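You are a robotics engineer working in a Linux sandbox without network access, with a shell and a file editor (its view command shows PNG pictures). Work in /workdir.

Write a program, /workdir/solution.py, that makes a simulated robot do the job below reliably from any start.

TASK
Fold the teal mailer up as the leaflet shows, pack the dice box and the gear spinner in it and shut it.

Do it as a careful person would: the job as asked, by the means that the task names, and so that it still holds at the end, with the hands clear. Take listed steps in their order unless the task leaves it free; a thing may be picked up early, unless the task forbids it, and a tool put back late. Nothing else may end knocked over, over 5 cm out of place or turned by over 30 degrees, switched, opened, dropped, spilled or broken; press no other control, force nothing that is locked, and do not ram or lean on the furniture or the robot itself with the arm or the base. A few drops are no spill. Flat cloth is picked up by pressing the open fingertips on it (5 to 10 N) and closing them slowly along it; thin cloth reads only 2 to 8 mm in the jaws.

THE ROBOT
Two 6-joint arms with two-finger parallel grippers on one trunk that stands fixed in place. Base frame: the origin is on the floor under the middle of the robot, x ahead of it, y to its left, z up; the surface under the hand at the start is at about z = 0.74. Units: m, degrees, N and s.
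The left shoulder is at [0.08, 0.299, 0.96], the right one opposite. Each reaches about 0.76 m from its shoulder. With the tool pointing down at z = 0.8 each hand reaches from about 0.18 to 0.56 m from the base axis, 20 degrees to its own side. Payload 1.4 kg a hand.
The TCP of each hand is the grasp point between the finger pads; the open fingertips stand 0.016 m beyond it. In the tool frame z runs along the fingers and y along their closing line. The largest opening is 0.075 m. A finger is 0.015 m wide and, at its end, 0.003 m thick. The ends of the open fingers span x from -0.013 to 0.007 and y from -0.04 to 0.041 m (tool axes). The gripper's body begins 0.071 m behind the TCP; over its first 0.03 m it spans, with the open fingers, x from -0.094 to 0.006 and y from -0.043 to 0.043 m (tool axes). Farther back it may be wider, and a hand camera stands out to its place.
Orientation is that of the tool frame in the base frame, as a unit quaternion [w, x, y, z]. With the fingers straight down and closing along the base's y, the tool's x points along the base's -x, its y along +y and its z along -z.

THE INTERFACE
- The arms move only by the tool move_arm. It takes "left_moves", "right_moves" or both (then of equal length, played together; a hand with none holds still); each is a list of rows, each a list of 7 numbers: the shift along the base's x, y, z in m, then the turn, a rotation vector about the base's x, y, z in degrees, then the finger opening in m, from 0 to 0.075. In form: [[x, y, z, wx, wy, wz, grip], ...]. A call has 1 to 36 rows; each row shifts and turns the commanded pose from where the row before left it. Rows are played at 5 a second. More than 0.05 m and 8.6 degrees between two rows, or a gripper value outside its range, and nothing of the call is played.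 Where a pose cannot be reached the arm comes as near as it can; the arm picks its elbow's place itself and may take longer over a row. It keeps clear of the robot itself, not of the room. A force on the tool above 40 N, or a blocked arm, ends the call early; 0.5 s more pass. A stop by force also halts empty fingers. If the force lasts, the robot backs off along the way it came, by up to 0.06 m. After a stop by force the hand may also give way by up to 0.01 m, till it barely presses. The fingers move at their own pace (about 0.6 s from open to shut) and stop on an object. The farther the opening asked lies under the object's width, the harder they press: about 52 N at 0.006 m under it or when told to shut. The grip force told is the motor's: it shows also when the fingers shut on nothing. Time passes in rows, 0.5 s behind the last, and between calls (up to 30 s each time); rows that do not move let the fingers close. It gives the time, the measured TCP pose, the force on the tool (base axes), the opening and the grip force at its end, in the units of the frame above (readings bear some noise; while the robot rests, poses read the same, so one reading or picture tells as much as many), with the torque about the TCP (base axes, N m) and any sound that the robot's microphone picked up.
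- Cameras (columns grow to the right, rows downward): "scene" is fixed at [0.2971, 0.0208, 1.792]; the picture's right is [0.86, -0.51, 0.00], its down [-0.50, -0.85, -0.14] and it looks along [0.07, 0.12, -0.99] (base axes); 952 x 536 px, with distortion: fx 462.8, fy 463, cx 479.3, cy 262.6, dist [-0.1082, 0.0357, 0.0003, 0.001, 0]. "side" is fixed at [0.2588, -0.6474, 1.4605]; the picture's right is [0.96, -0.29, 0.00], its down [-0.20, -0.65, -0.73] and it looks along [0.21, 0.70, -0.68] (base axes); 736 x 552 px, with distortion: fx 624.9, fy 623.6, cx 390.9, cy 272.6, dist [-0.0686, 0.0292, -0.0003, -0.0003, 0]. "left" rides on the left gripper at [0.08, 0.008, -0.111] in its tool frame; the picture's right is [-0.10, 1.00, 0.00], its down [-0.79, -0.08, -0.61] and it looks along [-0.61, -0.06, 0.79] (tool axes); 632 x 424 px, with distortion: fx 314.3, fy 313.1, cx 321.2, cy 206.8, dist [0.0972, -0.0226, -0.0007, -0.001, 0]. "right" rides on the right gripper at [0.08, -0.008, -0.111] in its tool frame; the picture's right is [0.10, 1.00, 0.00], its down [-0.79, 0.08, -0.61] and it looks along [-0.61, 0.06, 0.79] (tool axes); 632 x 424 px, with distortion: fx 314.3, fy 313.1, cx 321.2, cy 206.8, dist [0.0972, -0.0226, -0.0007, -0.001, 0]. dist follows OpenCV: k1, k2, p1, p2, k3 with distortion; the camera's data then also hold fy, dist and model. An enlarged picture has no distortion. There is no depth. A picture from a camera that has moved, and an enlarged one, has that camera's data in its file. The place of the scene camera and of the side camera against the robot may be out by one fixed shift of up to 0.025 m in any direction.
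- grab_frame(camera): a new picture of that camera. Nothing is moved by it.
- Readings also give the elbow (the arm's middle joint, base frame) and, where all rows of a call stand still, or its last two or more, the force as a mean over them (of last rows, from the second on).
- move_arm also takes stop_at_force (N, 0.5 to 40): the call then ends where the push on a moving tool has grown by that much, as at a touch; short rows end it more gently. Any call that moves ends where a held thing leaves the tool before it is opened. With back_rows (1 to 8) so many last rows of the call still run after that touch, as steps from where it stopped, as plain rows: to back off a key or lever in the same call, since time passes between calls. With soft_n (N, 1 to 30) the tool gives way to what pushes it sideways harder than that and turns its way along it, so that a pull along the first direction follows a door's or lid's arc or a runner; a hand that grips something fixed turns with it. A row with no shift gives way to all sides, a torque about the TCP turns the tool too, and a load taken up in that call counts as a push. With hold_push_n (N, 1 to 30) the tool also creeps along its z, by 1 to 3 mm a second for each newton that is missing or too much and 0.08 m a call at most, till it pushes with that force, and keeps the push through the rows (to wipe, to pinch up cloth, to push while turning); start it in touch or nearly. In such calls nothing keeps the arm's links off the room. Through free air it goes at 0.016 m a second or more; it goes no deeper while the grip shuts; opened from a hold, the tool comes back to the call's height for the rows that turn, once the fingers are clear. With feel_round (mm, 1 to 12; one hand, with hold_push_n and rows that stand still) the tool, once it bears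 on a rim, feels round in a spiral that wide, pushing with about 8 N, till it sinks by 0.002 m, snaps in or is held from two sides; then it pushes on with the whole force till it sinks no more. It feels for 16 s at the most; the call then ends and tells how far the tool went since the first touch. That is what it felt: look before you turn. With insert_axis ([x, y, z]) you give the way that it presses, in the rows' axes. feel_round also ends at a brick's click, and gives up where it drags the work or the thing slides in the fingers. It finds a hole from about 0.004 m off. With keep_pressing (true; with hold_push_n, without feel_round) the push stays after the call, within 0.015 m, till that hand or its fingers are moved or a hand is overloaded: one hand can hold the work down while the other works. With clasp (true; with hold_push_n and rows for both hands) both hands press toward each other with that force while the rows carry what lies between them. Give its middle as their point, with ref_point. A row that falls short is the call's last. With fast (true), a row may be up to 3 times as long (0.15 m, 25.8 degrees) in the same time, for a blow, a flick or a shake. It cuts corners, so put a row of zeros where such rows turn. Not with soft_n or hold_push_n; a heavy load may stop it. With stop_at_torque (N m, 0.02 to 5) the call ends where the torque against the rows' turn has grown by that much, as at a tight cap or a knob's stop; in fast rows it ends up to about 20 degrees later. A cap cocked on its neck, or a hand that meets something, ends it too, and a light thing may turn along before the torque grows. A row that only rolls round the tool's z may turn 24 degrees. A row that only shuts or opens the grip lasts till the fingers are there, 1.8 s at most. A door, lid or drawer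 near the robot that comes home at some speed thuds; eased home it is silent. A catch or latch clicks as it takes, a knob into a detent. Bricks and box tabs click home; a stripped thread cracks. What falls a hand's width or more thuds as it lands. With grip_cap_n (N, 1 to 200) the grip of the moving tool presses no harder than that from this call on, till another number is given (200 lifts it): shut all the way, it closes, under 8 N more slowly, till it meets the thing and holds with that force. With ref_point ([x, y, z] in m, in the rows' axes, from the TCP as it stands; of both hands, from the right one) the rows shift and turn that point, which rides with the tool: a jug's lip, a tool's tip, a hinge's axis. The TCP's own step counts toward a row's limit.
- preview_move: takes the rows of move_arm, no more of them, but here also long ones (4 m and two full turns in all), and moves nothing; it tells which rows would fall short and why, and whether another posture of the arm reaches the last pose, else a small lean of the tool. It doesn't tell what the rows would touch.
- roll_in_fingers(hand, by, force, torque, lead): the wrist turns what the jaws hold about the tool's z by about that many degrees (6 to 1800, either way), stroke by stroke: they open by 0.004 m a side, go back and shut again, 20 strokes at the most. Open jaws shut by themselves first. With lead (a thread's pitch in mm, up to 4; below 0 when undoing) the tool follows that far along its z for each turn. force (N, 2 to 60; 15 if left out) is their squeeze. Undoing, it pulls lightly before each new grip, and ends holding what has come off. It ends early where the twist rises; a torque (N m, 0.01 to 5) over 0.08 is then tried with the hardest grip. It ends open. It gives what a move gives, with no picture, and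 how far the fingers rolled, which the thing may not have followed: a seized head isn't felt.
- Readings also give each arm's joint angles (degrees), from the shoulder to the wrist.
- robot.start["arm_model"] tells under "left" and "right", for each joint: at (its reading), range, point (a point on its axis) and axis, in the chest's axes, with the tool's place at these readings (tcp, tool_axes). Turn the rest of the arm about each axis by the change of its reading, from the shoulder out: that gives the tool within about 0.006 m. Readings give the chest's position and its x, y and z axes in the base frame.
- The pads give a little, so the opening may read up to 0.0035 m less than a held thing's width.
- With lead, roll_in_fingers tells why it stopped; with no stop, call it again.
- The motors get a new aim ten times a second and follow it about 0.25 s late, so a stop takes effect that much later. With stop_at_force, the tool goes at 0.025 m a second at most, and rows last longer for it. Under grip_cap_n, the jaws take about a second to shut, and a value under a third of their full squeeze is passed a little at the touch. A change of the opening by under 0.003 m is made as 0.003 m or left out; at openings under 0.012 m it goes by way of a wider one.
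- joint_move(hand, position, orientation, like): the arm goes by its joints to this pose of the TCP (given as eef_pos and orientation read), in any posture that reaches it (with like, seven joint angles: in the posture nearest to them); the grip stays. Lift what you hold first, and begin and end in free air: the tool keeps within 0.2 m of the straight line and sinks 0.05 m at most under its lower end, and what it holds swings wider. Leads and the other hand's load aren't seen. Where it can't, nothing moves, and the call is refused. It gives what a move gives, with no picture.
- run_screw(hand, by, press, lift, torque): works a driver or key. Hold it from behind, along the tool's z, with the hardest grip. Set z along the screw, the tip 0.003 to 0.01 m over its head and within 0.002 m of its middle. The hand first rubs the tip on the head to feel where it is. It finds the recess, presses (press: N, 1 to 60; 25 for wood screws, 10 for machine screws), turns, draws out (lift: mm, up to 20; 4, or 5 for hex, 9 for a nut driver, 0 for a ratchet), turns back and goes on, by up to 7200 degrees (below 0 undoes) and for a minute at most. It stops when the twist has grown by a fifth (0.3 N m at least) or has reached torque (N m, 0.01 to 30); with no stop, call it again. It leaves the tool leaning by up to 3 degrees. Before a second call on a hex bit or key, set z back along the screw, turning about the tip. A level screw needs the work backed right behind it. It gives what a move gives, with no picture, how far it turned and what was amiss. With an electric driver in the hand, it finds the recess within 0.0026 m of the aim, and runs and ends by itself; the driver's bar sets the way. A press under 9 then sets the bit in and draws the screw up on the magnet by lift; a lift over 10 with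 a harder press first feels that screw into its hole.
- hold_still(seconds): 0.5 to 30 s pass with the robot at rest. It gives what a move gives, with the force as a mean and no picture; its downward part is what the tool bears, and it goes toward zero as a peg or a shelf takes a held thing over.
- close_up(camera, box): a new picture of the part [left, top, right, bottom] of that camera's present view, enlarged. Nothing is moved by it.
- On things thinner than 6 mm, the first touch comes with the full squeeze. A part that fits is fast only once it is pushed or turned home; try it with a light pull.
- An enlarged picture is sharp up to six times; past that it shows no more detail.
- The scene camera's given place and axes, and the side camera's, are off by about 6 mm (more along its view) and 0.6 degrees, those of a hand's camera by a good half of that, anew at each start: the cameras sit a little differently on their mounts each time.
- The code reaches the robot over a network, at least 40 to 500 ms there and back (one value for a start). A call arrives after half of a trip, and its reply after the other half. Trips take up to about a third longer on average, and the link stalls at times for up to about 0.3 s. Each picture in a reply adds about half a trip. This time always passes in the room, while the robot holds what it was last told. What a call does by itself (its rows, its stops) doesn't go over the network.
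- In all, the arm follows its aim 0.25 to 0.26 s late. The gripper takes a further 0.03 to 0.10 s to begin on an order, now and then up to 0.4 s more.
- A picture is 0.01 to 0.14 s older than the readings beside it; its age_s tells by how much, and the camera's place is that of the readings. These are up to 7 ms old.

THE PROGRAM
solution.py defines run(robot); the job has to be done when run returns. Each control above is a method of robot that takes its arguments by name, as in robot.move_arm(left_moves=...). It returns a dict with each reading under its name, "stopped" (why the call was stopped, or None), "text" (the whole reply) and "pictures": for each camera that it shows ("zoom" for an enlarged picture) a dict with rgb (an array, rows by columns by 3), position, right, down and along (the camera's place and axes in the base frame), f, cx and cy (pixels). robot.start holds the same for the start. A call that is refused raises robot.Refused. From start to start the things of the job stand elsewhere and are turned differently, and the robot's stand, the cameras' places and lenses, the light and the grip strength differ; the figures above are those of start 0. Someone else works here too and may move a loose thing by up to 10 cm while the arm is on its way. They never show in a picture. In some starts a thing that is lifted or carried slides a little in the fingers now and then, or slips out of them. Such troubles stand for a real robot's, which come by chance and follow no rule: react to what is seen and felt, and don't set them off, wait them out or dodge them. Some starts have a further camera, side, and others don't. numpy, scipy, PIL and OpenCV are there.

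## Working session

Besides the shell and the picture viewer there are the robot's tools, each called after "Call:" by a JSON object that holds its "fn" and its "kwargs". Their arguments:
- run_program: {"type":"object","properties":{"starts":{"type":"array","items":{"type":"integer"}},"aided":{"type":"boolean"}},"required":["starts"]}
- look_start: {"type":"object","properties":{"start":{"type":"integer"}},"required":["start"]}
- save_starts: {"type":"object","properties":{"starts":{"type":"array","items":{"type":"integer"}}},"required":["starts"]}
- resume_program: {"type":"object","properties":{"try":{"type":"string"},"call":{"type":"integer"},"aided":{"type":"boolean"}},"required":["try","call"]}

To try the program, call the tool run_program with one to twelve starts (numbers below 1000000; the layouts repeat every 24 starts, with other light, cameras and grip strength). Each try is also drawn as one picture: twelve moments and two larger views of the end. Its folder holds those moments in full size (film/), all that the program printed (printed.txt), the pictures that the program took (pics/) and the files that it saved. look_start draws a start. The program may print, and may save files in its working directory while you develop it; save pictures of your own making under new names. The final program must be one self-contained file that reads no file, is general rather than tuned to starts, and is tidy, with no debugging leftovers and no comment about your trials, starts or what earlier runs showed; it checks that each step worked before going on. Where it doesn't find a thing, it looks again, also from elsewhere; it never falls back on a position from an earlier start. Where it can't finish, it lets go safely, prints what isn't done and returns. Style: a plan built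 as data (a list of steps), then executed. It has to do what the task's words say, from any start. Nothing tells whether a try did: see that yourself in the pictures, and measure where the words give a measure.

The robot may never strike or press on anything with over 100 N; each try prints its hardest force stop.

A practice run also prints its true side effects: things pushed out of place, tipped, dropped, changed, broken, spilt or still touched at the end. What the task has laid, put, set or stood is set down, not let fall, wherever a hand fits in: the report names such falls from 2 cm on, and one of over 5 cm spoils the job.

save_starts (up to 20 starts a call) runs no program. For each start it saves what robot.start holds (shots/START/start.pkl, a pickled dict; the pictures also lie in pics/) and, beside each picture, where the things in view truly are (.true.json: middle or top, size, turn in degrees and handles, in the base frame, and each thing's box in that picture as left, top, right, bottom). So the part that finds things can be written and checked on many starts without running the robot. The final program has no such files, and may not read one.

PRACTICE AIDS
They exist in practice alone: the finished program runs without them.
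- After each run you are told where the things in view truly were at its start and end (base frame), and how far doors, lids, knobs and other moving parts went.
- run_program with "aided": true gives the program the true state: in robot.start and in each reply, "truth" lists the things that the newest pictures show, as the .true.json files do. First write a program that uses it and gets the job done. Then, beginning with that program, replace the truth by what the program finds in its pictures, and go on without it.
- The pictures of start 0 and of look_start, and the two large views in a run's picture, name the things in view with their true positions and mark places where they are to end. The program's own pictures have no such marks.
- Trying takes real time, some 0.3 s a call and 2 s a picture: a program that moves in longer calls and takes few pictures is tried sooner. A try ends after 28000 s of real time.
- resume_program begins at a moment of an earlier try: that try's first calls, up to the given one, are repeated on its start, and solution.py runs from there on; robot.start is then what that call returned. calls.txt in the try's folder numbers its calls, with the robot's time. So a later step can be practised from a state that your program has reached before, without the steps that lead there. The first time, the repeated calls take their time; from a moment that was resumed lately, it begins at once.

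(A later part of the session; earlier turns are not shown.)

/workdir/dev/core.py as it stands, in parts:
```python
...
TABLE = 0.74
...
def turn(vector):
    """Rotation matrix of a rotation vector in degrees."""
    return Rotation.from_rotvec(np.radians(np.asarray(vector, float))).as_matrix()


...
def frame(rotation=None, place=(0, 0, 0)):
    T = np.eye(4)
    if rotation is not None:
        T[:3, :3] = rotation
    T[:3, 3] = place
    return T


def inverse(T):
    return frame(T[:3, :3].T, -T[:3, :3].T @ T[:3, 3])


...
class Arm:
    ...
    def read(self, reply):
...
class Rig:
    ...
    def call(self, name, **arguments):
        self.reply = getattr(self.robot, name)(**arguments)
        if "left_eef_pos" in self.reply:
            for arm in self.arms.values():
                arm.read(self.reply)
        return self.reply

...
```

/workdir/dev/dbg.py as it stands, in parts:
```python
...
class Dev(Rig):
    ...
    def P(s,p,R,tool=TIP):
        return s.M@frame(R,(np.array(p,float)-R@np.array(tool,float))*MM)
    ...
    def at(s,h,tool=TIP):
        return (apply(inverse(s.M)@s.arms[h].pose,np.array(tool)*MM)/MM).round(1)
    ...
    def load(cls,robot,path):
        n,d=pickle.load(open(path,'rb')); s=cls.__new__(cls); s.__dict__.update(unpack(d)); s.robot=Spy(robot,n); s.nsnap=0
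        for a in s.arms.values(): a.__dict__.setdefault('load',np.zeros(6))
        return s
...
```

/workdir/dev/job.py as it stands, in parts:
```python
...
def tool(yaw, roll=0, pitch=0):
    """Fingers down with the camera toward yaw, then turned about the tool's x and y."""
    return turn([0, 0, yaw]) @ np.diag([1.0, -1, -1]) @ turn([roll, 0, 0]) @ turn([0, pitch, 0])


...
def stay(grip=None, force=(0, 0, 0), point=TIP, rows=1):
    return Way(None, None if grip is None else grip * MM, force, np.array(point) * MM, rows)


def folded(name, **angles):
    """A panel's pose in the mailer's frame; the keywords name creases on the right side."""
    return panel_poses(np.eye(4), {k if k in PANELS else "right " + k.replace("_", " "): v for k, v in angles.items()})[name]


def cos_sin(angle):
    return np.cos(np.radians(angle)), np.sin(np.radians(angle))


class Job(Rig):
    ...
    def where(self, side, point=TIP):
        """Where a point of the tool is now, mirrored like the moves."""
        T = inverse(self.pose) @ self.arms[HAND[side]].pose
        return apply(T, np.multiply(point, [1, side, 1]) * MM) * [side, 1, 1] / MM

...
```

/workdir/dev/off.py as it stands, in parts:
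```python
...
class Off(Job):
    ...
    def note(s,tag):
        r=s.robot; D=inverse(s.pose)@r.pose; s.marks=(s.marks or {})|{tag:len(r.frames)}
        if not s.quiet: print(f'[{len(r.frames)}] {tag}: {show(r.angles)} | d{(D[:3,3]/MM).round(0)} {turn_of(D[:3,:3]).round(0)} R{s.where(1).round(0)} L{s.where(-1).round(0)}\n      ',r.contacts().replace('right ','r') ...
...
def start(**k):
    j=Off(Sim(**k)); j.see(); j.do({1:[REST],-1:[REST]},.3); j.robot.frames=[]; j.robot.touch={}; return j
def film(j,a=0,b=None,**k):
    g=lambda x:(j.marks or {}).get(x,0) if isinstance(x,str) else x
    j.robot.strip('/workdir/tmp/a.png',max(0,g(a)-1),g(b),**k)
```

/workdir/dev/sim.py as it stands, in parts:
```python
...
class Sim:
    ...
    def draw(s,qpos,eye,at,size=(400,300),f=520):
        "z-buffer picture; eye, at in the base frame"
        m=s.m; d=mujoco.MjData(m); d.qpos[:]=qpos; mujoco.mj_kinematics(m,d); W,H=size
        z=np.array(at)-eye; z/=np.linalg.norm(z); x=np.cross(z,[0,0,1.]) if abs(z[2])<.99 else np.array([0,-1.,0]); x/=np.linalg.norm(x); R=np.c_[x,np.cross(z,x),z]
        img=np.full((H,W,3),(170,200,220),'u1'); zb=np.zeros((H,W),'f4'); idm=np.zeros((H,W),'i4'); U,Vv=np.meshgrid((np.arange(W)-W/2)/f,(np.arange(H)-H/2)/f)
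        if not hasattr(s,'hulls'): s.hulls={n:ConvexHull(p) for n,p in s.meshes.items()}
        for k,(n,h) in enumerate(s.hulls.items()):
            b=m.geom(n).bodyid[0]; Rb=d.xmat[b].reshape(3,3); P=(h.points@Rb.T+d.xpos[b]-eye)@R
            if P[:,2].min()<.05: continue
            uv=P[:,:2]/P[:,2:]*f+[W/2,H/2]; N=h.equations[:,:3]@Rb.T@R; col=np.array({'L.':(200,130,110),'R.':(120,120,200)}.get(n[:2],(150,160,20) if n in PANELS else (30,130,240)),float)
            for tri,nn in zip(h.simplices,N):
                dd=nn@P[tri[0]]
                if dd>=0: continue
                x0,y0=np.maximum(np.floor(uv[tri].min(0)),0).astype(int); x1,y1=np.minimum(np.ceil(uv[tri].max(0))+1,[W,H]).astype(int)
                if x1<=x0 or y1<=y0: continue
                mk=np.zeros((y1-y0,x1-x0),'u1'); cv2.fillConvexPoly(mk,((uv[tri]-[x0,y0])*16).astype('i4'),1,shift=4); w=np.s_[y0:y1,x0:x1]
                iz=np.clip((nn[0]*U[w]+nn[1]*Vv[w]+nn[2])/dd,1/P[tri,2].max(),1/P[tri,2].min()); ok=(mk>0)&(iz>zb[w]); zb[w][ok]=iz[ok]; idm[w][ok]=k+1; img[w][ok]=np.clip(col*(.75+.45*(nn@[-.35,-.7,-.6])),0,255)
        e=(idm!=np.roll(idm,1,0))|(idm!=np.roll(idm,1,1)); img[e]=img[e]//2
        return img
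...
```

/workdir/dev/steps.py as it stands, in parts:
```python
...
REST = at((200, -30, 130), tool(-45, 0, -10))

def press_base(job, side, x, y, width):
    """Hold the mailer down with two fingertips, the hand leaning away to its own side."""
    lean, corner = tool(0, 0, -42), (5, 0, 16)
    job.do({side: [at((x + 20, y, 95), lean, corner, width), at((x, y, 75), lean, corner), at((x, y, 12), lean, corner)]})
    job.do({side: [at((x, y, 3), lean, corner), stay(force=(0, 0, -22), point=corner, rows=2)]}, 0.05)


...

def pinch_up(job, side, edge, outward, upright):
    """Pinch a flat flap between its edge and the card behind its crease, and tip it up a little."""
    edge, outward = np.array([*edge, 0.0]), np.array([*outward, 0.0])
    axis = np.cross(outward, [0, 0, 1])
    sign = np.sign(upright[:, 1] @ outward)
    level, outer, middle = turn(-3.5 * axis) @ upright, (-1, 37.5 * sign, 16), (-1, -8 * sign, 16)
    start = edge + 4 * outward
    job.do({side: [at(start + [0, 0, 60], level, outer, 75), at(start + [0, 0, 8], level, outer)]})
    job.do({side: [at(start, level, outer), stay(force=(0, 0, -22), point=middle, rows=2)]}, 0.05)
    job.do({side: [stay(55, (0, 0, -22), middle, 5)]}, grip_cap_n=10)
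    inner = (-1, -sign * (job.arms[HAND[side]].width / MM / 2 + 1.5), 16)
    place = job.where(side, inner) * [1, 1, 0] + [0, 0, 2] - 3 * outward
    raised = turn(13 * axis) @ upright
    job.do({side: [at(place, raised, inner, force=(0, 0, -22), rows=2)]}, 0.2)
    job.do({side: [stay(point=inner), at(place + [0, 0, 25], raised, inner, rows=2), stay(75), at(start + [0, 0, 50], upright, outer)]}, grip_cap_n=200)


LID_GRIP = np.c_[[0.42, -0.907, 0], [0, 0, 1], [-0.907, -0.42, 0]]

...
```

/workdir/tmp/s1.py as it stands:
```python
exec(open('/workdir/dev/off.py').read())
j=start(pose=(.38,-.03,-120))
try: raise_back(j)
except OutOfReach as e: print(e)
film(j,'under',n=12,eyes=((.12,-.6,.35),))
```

View /workdir/tmp/a.png

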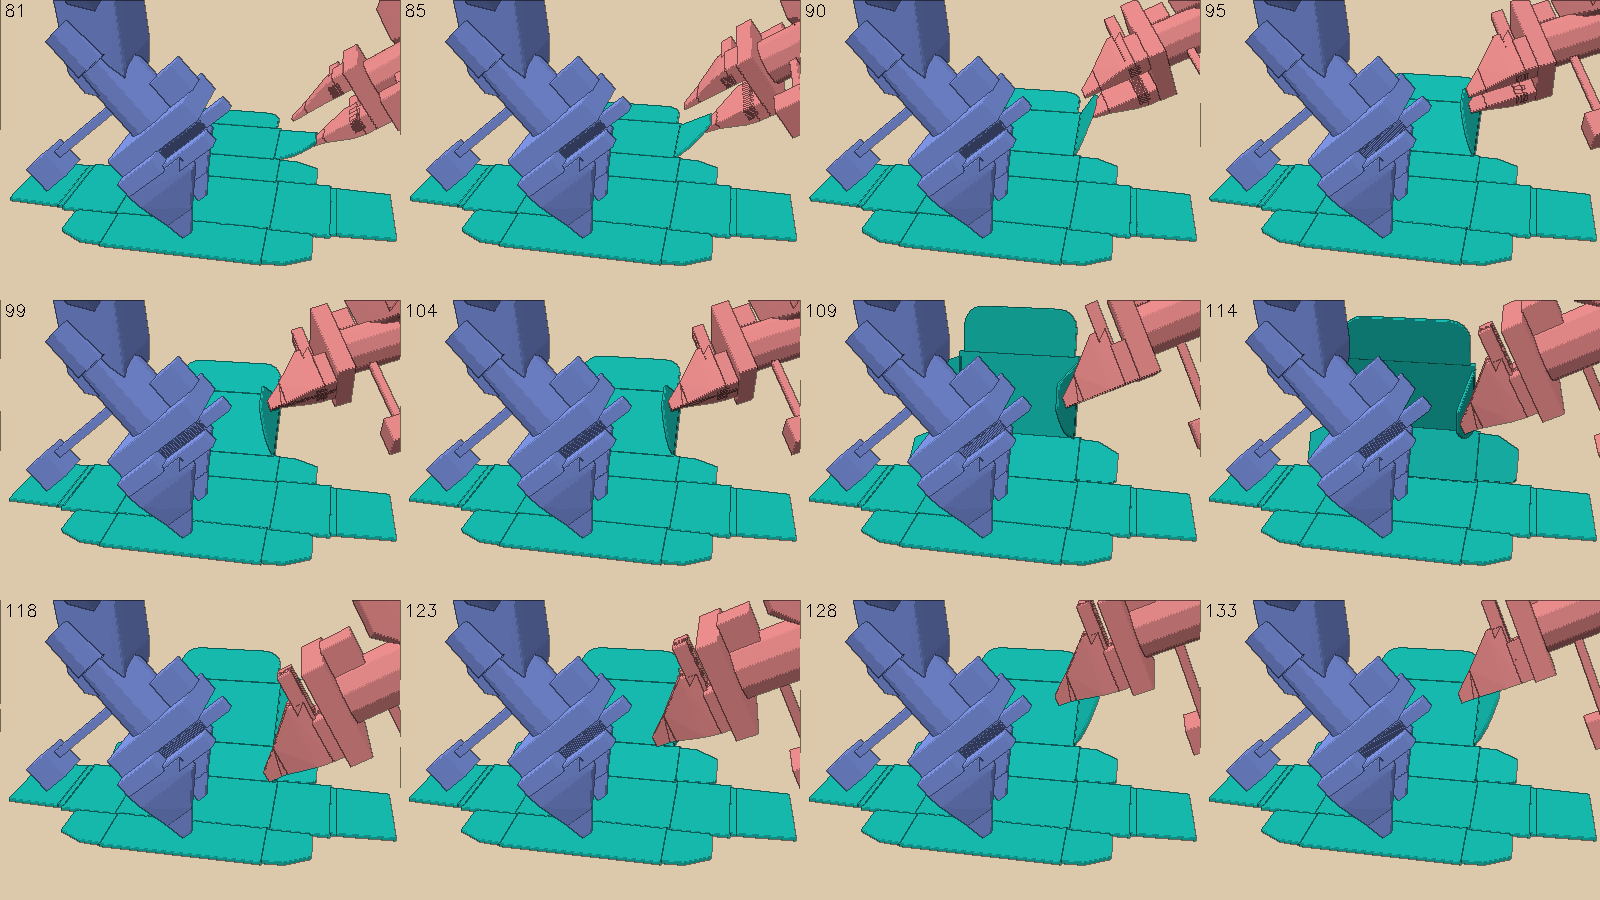

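```bash
cd /workdir && python3 - <<'E'
s=open('dev/steps.py').read()
s=s[:s.index('LID_GRIP =')]+'''WING_GRIP = (90, 168, 1.3), turn([0, 0, 20]) @ turn([0, 90, 0]) @ tool(-90)


def raise_back(job, side=1):
    pinch_up(job, side, (123.5, 172), (1, 0), tool(-90, 0, -6))
    job.note("pinched")
    press_base(job, -side, 0, -45, 75)
    spatula, lower = turn([0, 0, 20]) @ turn([0, 65, 0]) @ tool(-90), (-1, -15, 16)
    job.do({side: [at((150, 188, 30), spatula, lower, 30), at((135, 184, 3.5), spatula, lower)]})
    job.do({side: [at((90, 168, 3.5), spatula, lower)]}, 0.04)
    job.note("under")
    job.do({side: [at(*WING_GRIP, grip=0, rows=5, on=folded("right wing", back=3, lid=2, wing=22))]})
    job.note("shut")

    def swing(angle, push):
        c, s = cos_sin(angle)
        lid = np.interp(angle, [0, 80, 143], [2, 0, -45])
        way = at(*WING_GRIP, on=folded("right wing", back=angle, lid=lid, wing=np.interp(angle, [20, 60], [22, 0])))
        way.force, way.point = push * np.array([0, -s, c]), inverse(way.pose)[:3] @ folded("back", back=angle) @ [0.057, 0.1125, 0, 1]
        return way

    job.do({side: [swing(a, a / 30) for a in range(10, 81, 10)]}, 0.08)
    job.note("80")
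    job.do({side: [swing(a, a / 22) for a in range(90, 141, 10)]}, 0.08)
    job.note("over")
    job.do({side: [swing(a, 0) for a in range(130, 79, -10)]}, 0.1)
    job.note("back")
'''
open('dev/steps.py','w').write(s)
E
python3 tmp/s1.py
```

```text
[43] pinched: rw=9 | d[ 2. -0.  0.] [0. 0. 0.] R[ 91. 174.  52.] L[198. -30. 129.]
       R.m0~rwing:13.2 R.m0~table:24.0 R.p0~lid:22.4
[88] under: back=4 rw=13 | d[ 2. -0. -0.] [ 0. -0.  0.] R[ 86. 167.  16.] L[ -5. -46.   7.]
       L.m0~front:11.3 L.p0~base:14.7 R.m0~table:1.1 R.m1~rwing:1.3
[96] shut: back=3 lid=3 rw=22 | d[ 2. -0. -0.] [ 0. -0.  0.] R[ 86. 167.  15.] L[ -5. -46.   7.]
       L.m0~front:12.8 L.p0~base:12.2 R.m0~rwing:30.5 R.m1~rwing:23.2 R.p0~rwing:27.2 R.p1~rwing:27.0
[114] 80: back=83 lid=-3 | d[ 2. -1. -0.] [ 0. -0. -0.] R[ 88.  68. 117.] L[ -6. -46.   7.]
       L.m0~front:12.7 L.p0~base:13.2 R.m0~rwing:37.3 R.m1~rwing:23.9 R.p0~rwing:26.8 R.p1~rwing:30.5
   near limit right [ 19.  14. 170. -69.  54. -23.]
[123] over: back=120 lid=-21 rw=2 | d[ 3. -1. -0.] [-0. -0. -1.] R[ 88.   9. 110.] L[ -5. -48.   7.]
       L.m0~front:18.9 L.p0~base:12.5 L.p3~lid:18.2 R.m0~rwing:40.5 R.m1~rwing:31.1 R.p0~rwing:21.7 R.p1~rwing:32.5
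[133] back: back=77 lid=3 | d[ 3. -1. -0.] [-0. -0. -1.] R[ 90.  73. 115.] L[ -6. -48.   7.]
       L.m0~front:11.0 L.p0~base:19.0 R.m0~rwing:32.1 R.m1~rwing:24.7 R.p0~rwing:26.0 R.p1~rwing:31.1
```

View /workdir/tmp/b.png

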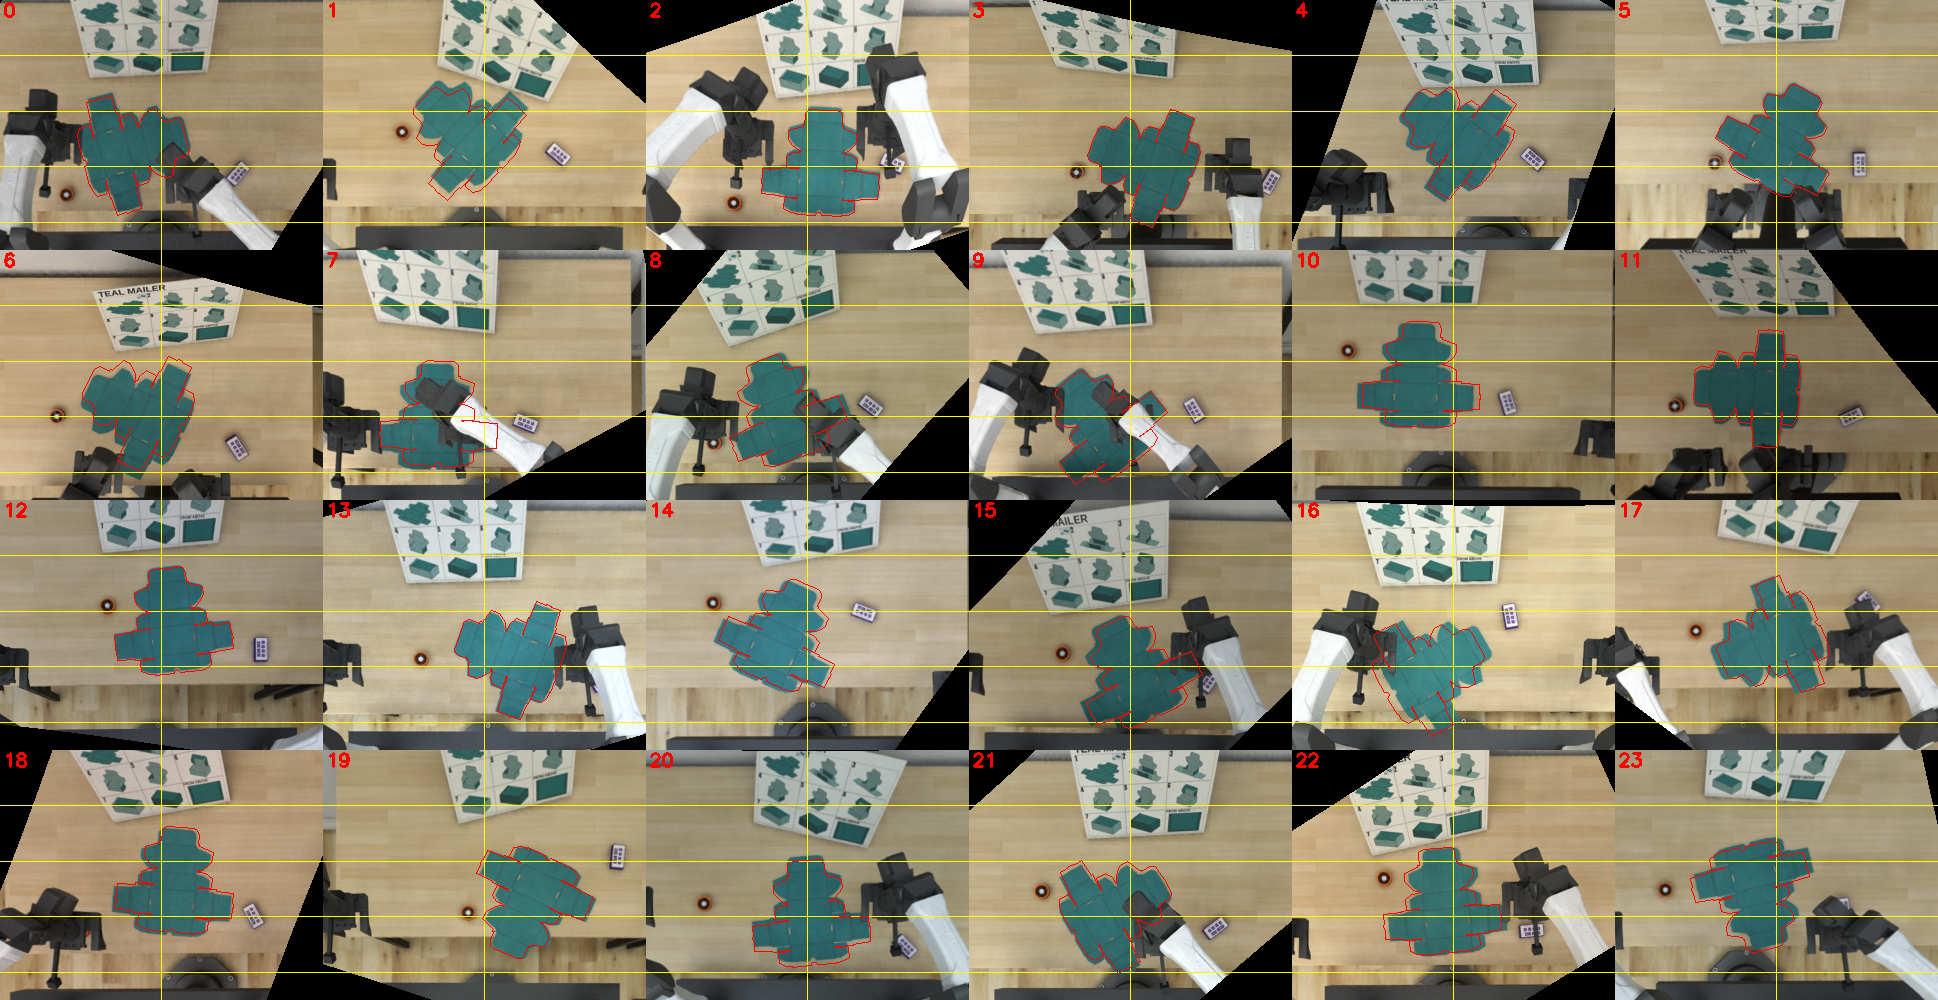

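```bash
cd /workdir && cat tmp/top.py; python3 - <<'E'
import json,glob
names=set()
for s in range(24):
    out={}
    for f in glob.glob(f'shots/{s}/pics/*.true.json'):
        d=json.load(open(f))
        for t in (d if isinstance(d,list) else d.get('things',d)):
            names.add(t['name'])
            if t['name'] in('teal mailer','dice box','gear spinner'): out[t['name'][:4]]=(t['centre'][0],t['centre'][1],int(t['yaw']))
    print(s,[out.get(k) for k in('teal','dice','gear')])
print([n for n in names if not n.startswith('teal')])
E
```

```text
__name__='offline'
exec(open('dev/core.py').read()); exec(open('dev/dbg.py').read())
import json
ims=[]
for s in range(24):
    st=pickle.load(open(f'shots/{s}/start.pkl','rb')); v=View(st['pictures']['scene'])
    tr=json.load(open(f'shots/{s}/pics/000_scene.true.json'))['things']
    X,Y=np.meshgrid(np.arange(1.0,0.1,-0.0036),np.arange(0.58,-0.58,-0.0036),indexing='ij')
    im=np.nan_to_num(v.sample(v.project(np.stack([X,Y,0*X+0.74],-1)))).astype('u1').copy()
    px=lambda x,y:(int((0.58-y)/0.0036),int((1.0-x)/0.0036))
    for x in (0.2,0.4,0.6,0.8): cv2.line(im,px(x,0.58),px(x,-0.58),(255,255,0),1)
    cv2.line(im,px(0.1,0),px(1,0),(255,255,0),1)
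    M=truth_pose(tr); P=apply(M,np.c_[OUTLINE,0*OUTLINE[:,0]]); cv2.polylines(im,[np.array([px(*p[:2]) for p in P])],True,(255,0,0),1)
    cv2.putText(im,str(s),(3,16),0,0.6,(255,0,0),2); ims.append(im)
Image.fromarray(np.vstack([np.hstack(ims[i:i+6]) for i in range(0,24,6)])).save('tmp/b.png')
0 [(0.44, 0.169, -165), (0.361, -0.267, 139), (0.288, 0.341, 146)]
1 [(0.463, 0.024, -43), (0.417, -0.259, 50), (0.497, 0.301, -79)]
2 [(0.337, -0.048, -93), (0.4, -0.302, 66), (0.258, 0.259, -150)]
3 [(0.394, -0.114, -21), (0.349, -0.495, 150), (0.383, 0.191, -100)]
4 [(0.479, -0.07, -35), (0.435, -0.306, -131), (0.339, 0.243, 61)]
5 [(0.438, 0.014, -119), (0.403, -0.302, -179), (0.409, 0.218, -177)]
6 [(0.41, 0.023, -26), (0.319, -0.272, -147), (0.432, 0.367, -152)]
7 [(0.334, 0.163, -91), (0.385, -0.165, 68), (0.331, 0.441, 15)]
8 [(0.357, 0.067, -69), (0.428, -0.211, 52), (0.301, 0.348, 7)]
9 [(0.321, 0.06, -52), (0.41, -0.234, 31), (0.432, 0.424, 50)]
10 [(0.475, 0.115, -91), (0.457, -0.217, -162), (0.638, 0.357, -172)]
11 [(0.5, 0.029, -3), (0.413, -0.27, -66), (0.453, 0.357, 97)]
12 [(0.489, -0.047, -84), (0.449, -0.359, 0), (0.61, 0.191, -107)]
13 [(0.421, -0.161, -20), (0.353, -0.409, 31), (0.427, 0.224, 135)]
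14 [(0.452, 0.11, -114), (0.598, -0.222, -111), (0.633, 0.317, -5)]
15 [(0.321, -0.051, -64), (0.353, -0.302, -34), (0.441, 0.219, 166)]
16 [(0.352, 0.143, -150), (0.567, -0.178, 10), (0.394, 0.357, -152)]
17 [(0.516, -0.051, 23), (0.625, -0.344, -138), (0.529, 0.267, 42)]
18 [(0.456, -0.049, -95), (0.411, -0.341, 29), (0.363, 0.268, 172)]
19 [(0.512, -0.184, 66), (0.615, -0.467, -5), (0.413, 0.067, -147)]
20 [(0.337, -0.017, -85), (0.276, -0.355, 45), (0.428, 0.367, 6)]
21 [(0.399, 0.108, -150), (0.374, -0.306, 127), (0.504, 0.314, 175)]
22 [(0.38, 0.037, -85), (0.351, -0.26, 95), (0.537, 0.261, 26)]
23 [(0.541, 0.095, 103), (0.408, -0.22, -172), (0.481, 0.411, -167)]
['dice box', 'gear spinner']
```

```bash
cd /workdir && python3 - <<'E'
s=open('dev/steps.py').read()
a=s.index('def press_base'); b=s.index('def pinch_up')
s=s[:a]+'''CORNER = (5, 0, 16)


def press_base(job, side, x, y, width, yaw=0):
    """Hold the mailer down with two fingertips, the hand leaning away toward yaw."""
    lean = tool(yaw, 0, -42)
    job.do({side: [at((x, y, 90), lean, CORNER, width), at((x, y, 12), lean, CORNER)]})
    job.do({side: [at((x, y, 3), lean, CORNER), stay(force=(0, 0, -22), point=CORNER, rows=2)]}, 0.05)


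def let_go_base(job, side, yaw=0, away=0):
    lean, place = tool(yaw, 0, -42), job.where(side, CORNER) * [1, 1, 0]
    job.do({side: [stay(point=CORNER), at(place + [0, 0, 12], lean, CORNER), at(place + [*away * np.array(cos_sin(yaw)), 85], lean, CORNER), REST]})


'''+s[b:]
s=s.replace("press_base(job, -side, 0, -45, 75)","press_base(job, -side, 0, -30, 75, -90)").replace("def raise_back(job, side=1):","def raise_back(job, side, target):")
s=s[:s.index('    def swing')]+'''    def swing(angle, along=0, down=0):
        c, s = cos_sin(angle)
        way = at(*WING_GRIP, on=folded("right wing", back=angle, lid=np.interp(angle, [0, 90, 115], [2, 0, -8]), wing=np.interp(angle, [20, 60], [22, 0])))
        way.force = along * np.array([0, -s, c]) - [0, 0, down]
        way.point = inverse(way.pose)[:3] @ folded("back", back=angle) @ [0.057, 0.1125, 0, 1]
        return way

    job.do({side: [swing(a, a / 30) for a in range(10, 111, 10)] + [swing(117, 3, 4)]}, 0.08)
    job.note("117")
    let_go_base(job, -side, -90, 50)
    job.note("free")
    job.do({side: [swing(a, 0, 6) for a in (130, 143)]}, 0.08)
    job.note("over")
    job.pose = target
    job.do({side: [swing(143, 0, 6)]}, 0.08)
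    job.call("hold_still", seconds=5)
    job.note("carried")
    job.do({side: [swing(a, 0, (a - 80) / 12) for a in range(130, 79, -10)]}, 0.1)
    job.note("back")
    grip = WING_GRIP[1]
    job.do({side: [stay(40, rows=3), at((160, 193, 1.3), grip, on=folded("lid", back=80, lid=-8)), at((220, 20, 150), tool(-45, 0, -30)), REST]})
    job.note("done")
'''
open('dev/steps.py','w').write(s)
E
cat > tmp/s1.py <<'E'
exec(open('/workdir/dev/off.py').read())
j=start(pose=(.38,-.01,-115))
try: raise_back(j,1,frame(turn([0,0,-90]),[.45,0,TABLE]))
except OutOfReach as e: print(e)
film(j,'shut',n=12,eyes=((-.15,-.5,.5),),f=450)
E
python3 tmp/s1.py
```

```text
[43] pinched: rw=9 | d[ 2. -0.  0.] [0. 0. 0.] R[ 91. 174.  53.] L[199. -28. 129.]
       R.m0~rwing:13.2 R.m0~table:23.9 R.p0~lid:22.8
[89] under: back=4 rw=12 | d[ 2. -0. -0.] [ 0. -0.  0.] R[ 86. 166.  16.] L[ -1. -28.   7.]
       L.m0~base:11.6 L.p0~base:11.8 R.m0~table:0.8 R.m1~rwing:1.4
[97] shut: back=3 lid=3 rw=22 | d[ 2.  0. -0.] [ 0. -0.  0.] R[ 86. 167.  15.] L[ -1. -28.   7.]
       L.m0~base:15.7 L.p0~base:11.0 R.m0~rwing:30.1 R.m1~rwing:22.6 R.p0~rwing:27.8 R.p1~rwing:26.8
[120] 117: back=120 lid=-12 | d[ 3. -0. -0.] [ 0.  0. -1.] R[ 89.   2. 107.] L[ -2. -28.   7.]
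       L.m0~base:16.6 L.m2~lid:2.9 L.p0~base:13.6 R.m0~rwing:39.1 R.m1~rwing:26.5 R.p0~rwing:29.1 R.p1~rwing:32.0
[139] free: back=128 lid=-21 tuck=-3 rw=-2 | d[ 5. -7.  0.] [-0.  0.  1.] R[ 91.  -8. 102.] L[203. -31. 130.]
       L.m0~base:7.2 L.m2~lid:2.6 L.p0~base:9.1 R.m0~rwing:37.6 R.m1~rwing:27.0 R.p0~rwing:24.8 R.p1~rwing:31.8
the right hand cannot reach [ 0.318 -0.097  0.839]
```

```bash
cd /workdir && python3 - <<'E'
s=open('dev/steps.py').read()
s=s.replace('''    job.do({side: [swing(a, 0, 6) for a in (130, 143)]}, 0.08)
    job.note("over")
    job.pose = target
    job.do({side: [swing(143, 0, 6)]}, 0.08)
    job.call("hold_still", seconds=5)
    job.note("carried")
''','''    job.pose = target
    job.do({side: [swing(120, 0, 7)]}, 0.08)
    job.note("carried")
    job.do({side: [swing(a, 0, 6) for a in (130, 143)]}, 0.08)
    job.call("hold_still", seconds=5)
    job.note("over")
''')
open('dev/steps.py','w').write(s)
E
python3 tmp/s1.py | tail -n +7
```

```text
[120] 117: back=120 lid=-12 | d[ 3. -0. -0.] [ 0.  0. -1.] R[ 89.   2. 107.] L[ -2. -28.   7.]
       L.m0~base:16.6 L.m2~lid:2.9 L.p0~base:13.6 R.m0~rwing:39.1 R.m1~rwing:26.5 R.p0~rwing:29.1 R.p1~rwing:32.0
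[139] free: back=128 lid=-21 tuck=-3 rw=-2 | d[ 5. -7.  0.] [-0.  0.  1.] R[ 91.  -8. 102.] L[203. -31. 130.]
       L.m0~base:7.2 L.m2~lid:2.6 L.p0~base:9.1 R.m0~rwing:37.6 R.m1~rwing:27.0 R.p0~rwing:24.8 R.p1~rwing:31.8
[148] carried: back=58 lid=77 tuck=-3 rfe=2 rw=-8 ro=2 | d[ -1. -74.  25.] [-28.   2.  -9.] R[98. -6. 86.] L[187. -12. 130.]
       R.m0~rwing:32.3 R.m1~rwing:23.0 R.p0~rwing:25.8 R.p1~rwing:29.3 rback ear~router:0.8
[180] over: back=60 lid=121 tuck=-3 rfe=2 ro=2 | d[   8. -107.   43.] [-54.   1.  -1.] R[ 96. -50.  52.] L[187. -12. 130.]
       R.m0~rwing:33.5 R.m1~rwing:27.8 R.p0~rwing:24.5 R.p1~rwing:33.5 rback ear~router:0.5
[193] back: back=54 lid=53 tuck=-3 rfe=2 ro=2 | d[  5. -38.  54.] [-27.   1.   1.] R[ 92.  72. 112.] L[187. -12. 130.]
       R.m0~rwing:39.6 R.m1~rwing:25.6 R.p0~rwing:33.0 R.p1~rwing:29.1
the right hand cannot reach [ 0.538 -0.175  0.882]
```

View /workdir/tmp/a.png

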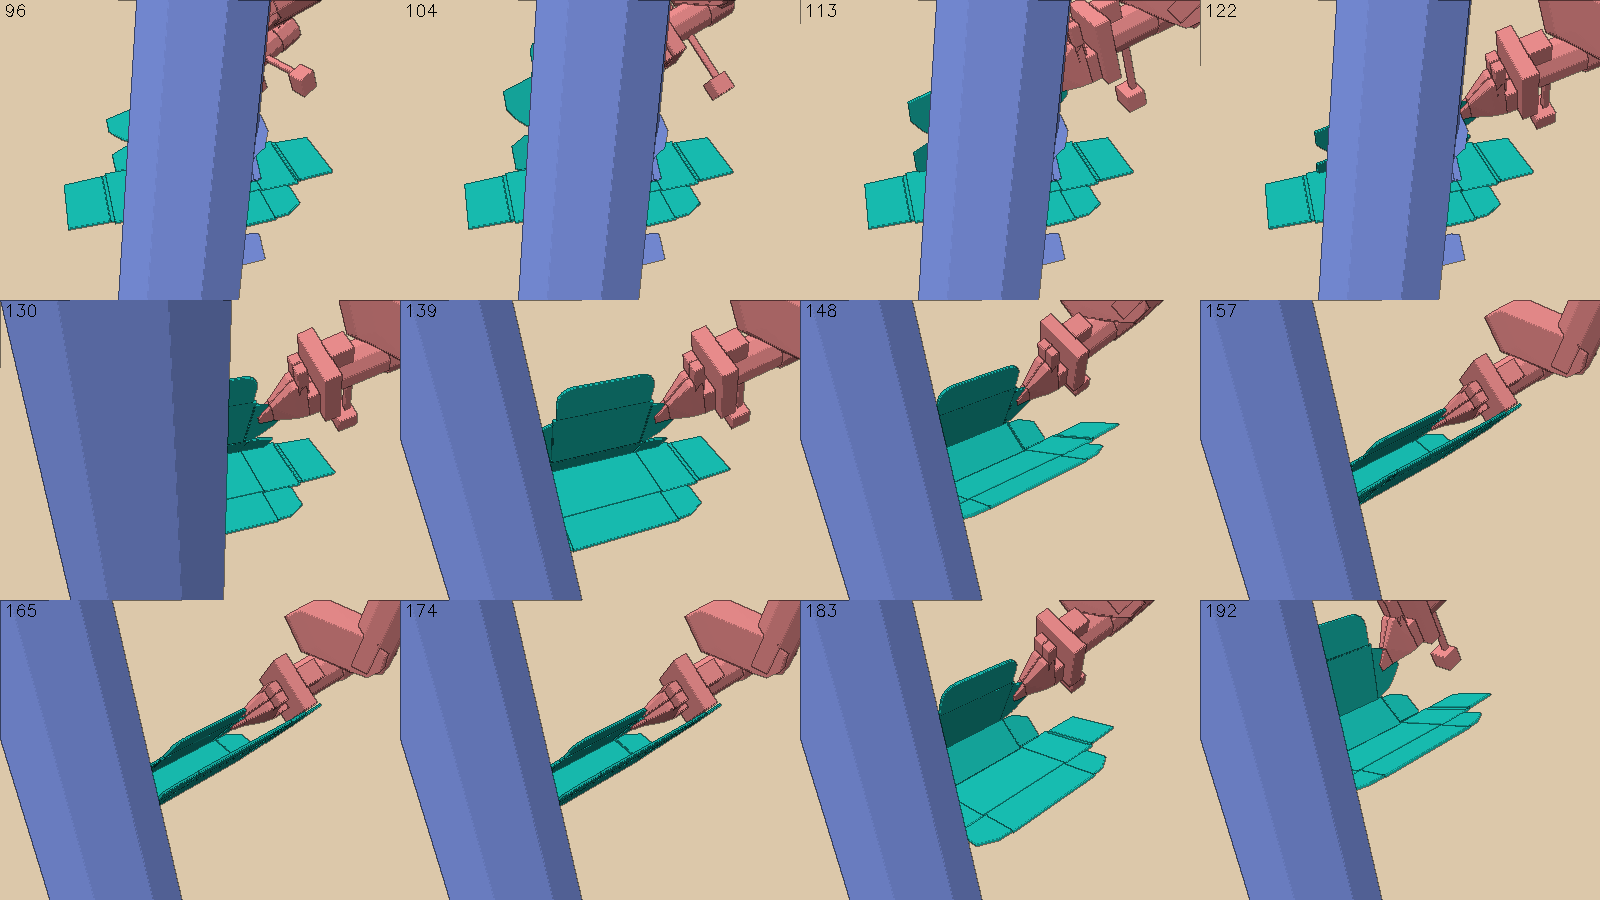

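```bash
cd /workdir && python3 - <<'E'
s=open('dev/steps.py').read()
a=s.index('    job.pose = target')
s=s[:a]+'''    job.do({side: [swing(a, 0, 8) for a in (130, 145)]}, 0.08)
    job.call("hold_still", seconds=5)
    job.note("over")
    job.do({side: [swing(a, 0, (a - 80) / 15) for a in range(130, 79, -10)]}, 0.1)
    job.note("back")
    job.pose = target
    job.do({side: [swing(80)]}, 0.08)
    job.note("carried")
    job.do({side: [stay(40, rows=3), at((165, 195, 1.3), WING_GRIP[1], on=folded("lid", back=80)), at((220, 0, 140), tool(-45, 0, -30)), REST]})
    job.note("done")
'''
s=s.replace("[0, 90, 115], [2, 0, -8]","[0, 90, 115, 145], [2, 0, -10, -35]")
open('dev/steps.py','w').write(s)
s=open('dev/sim.py').read()
s=s.replace("if P[:,2].min()<.05: continue","if P[:,2].min()<.05 or 'link' in n or 'wrist4' in n: continue")
open('dev/sim.py','w').write(s)
E
cat > tmp/s1.py <<'E'
exec(open('/workdir/dev/off.py').read())
for p,x in (((.35,.03,-110),.43),((.42,-.03,-122),.48)):
  j=start(pose=p)
  try: raise_back(j,1,frame(turn([0,0,-90]),[x,0,TABLE]))
  except OutOfReach as e: print(e)
E
python3 tmp/s1.py | grep -v '^   *[LR]\.'
```

```text
[43] pinched: rw=9 | d[ 2. -0.  0.] [0. 0. 0.] R[ 91. 174.  53.] L[199. -30. 129.]
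[89] under: back=4 rw=13 | d[ 2. -0. -0.] [ 0. -0.  0.] R[ 86. 167.  16.] L[ -1. -28.   7.]
[97] shut: back=3 lid=3 rw=22 | d[ 2.  0. -0.] [ 0. -0.  0.] R[ 86. 167.  15.] L[ -1. -28.   7.]
[120] 117: back=122 lid=-16 rw=-2 | d[ 3.  0. -0.] [ 0.  0. -1.] R[ 88.   5. 107.] L[ -1. -28.   7.]
[138] free: back=128 lid=-25 rw=-2 | d[ 5. -7.  0.] [-0.  0.  0.] R[ 91.  -5. 104.] L[202. -30. 130.]
   near limit right [ 37.  23. 170. -82.  65. -30.]
[168] over: back=141 lid=-30 lbe=-7 rbe=-7 ro=2 | d[ 1. -9.  2.] [-0.  1.  2.] R[ 90. -20.  90.] L[202. -30. 130.]
[179] back: back=77 lid=2 lbe=-7 rfe=2 rbe=-7 rw=2 ro=2 | d[ 4. -3.  3.] [0. 2. 1.] R[ 91.  72. 115.] L[202. -30. 130.]
[189] carried: back=77 lid=3 lbe=-6 rfe=2 rbe=-6 ro=2 | d[ 1. -1.  2.] [ 0.  1. -1.] R[ 91.  72. 115.] L[231. -39. 130.]
[209] done: back=76 lbe=-6 rfe=2 rbe=-6 ro=2 | d[ 1. -1. -0.] [-0.  0. -1.] R[198. -31. 129.] L[231. -39. 130.]
       
[43] pinched: rw=9 | d[ 2. -0.  0.] [0. 0. 0.] R[ 91. 175.  53.] L[198. -30. 128.]
[89] under: back=3 rw=13 | d[ 2. -0. -0.] [ 0. -0.  0.] R[ 86. 167.  16.] L[ -2. -28.   7.]
[97] shut: back=3 lid=3 rw=22 | d[ 2.  0. -0.] [ 0. -0.  0.] R[ 86. 167.  15.] L[ -2. -27.   7.]
[120] 117: back=122 lid=-16 rw=-2 | d[ 3.  0. -0.] [ 0.  0. -1.] R[ 88.   5. 107.] L[ -2. -27.   7.]
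[139] free: back=128 lid=-25 rw=-2 | d[ 4. -8.  0.] [-0.  0.  1.] R[ 91.  -5. 103.] L[203. -31. 129.]
[169] over: back=141 lid=-30 lbe=-6 rbe=-6 | d[ 1. -9.  2.] [-0.  1.  2.] R[ 90. -20.  90.] L[203. -31. 129.]
[180] back: back=77 lid=2 lbe=-6 rfe=2 rbe=-6 rw=2 ro=2 | d[ 3. -3.  3.] [0. 2. 1.] R[ 91.  72. 115.] L[203. -31. 129.]
[191] carried: back=77 lid=3 lbe=-6 rfe=2 rbe=-6 ro=2 | d[ 1. -4.  2.] [0. 1. 0.] R[ 90.  71. 115.] L[159.  21. 129.]
the right hand cannot reach [ 0.557 -0.18   0.887]
```

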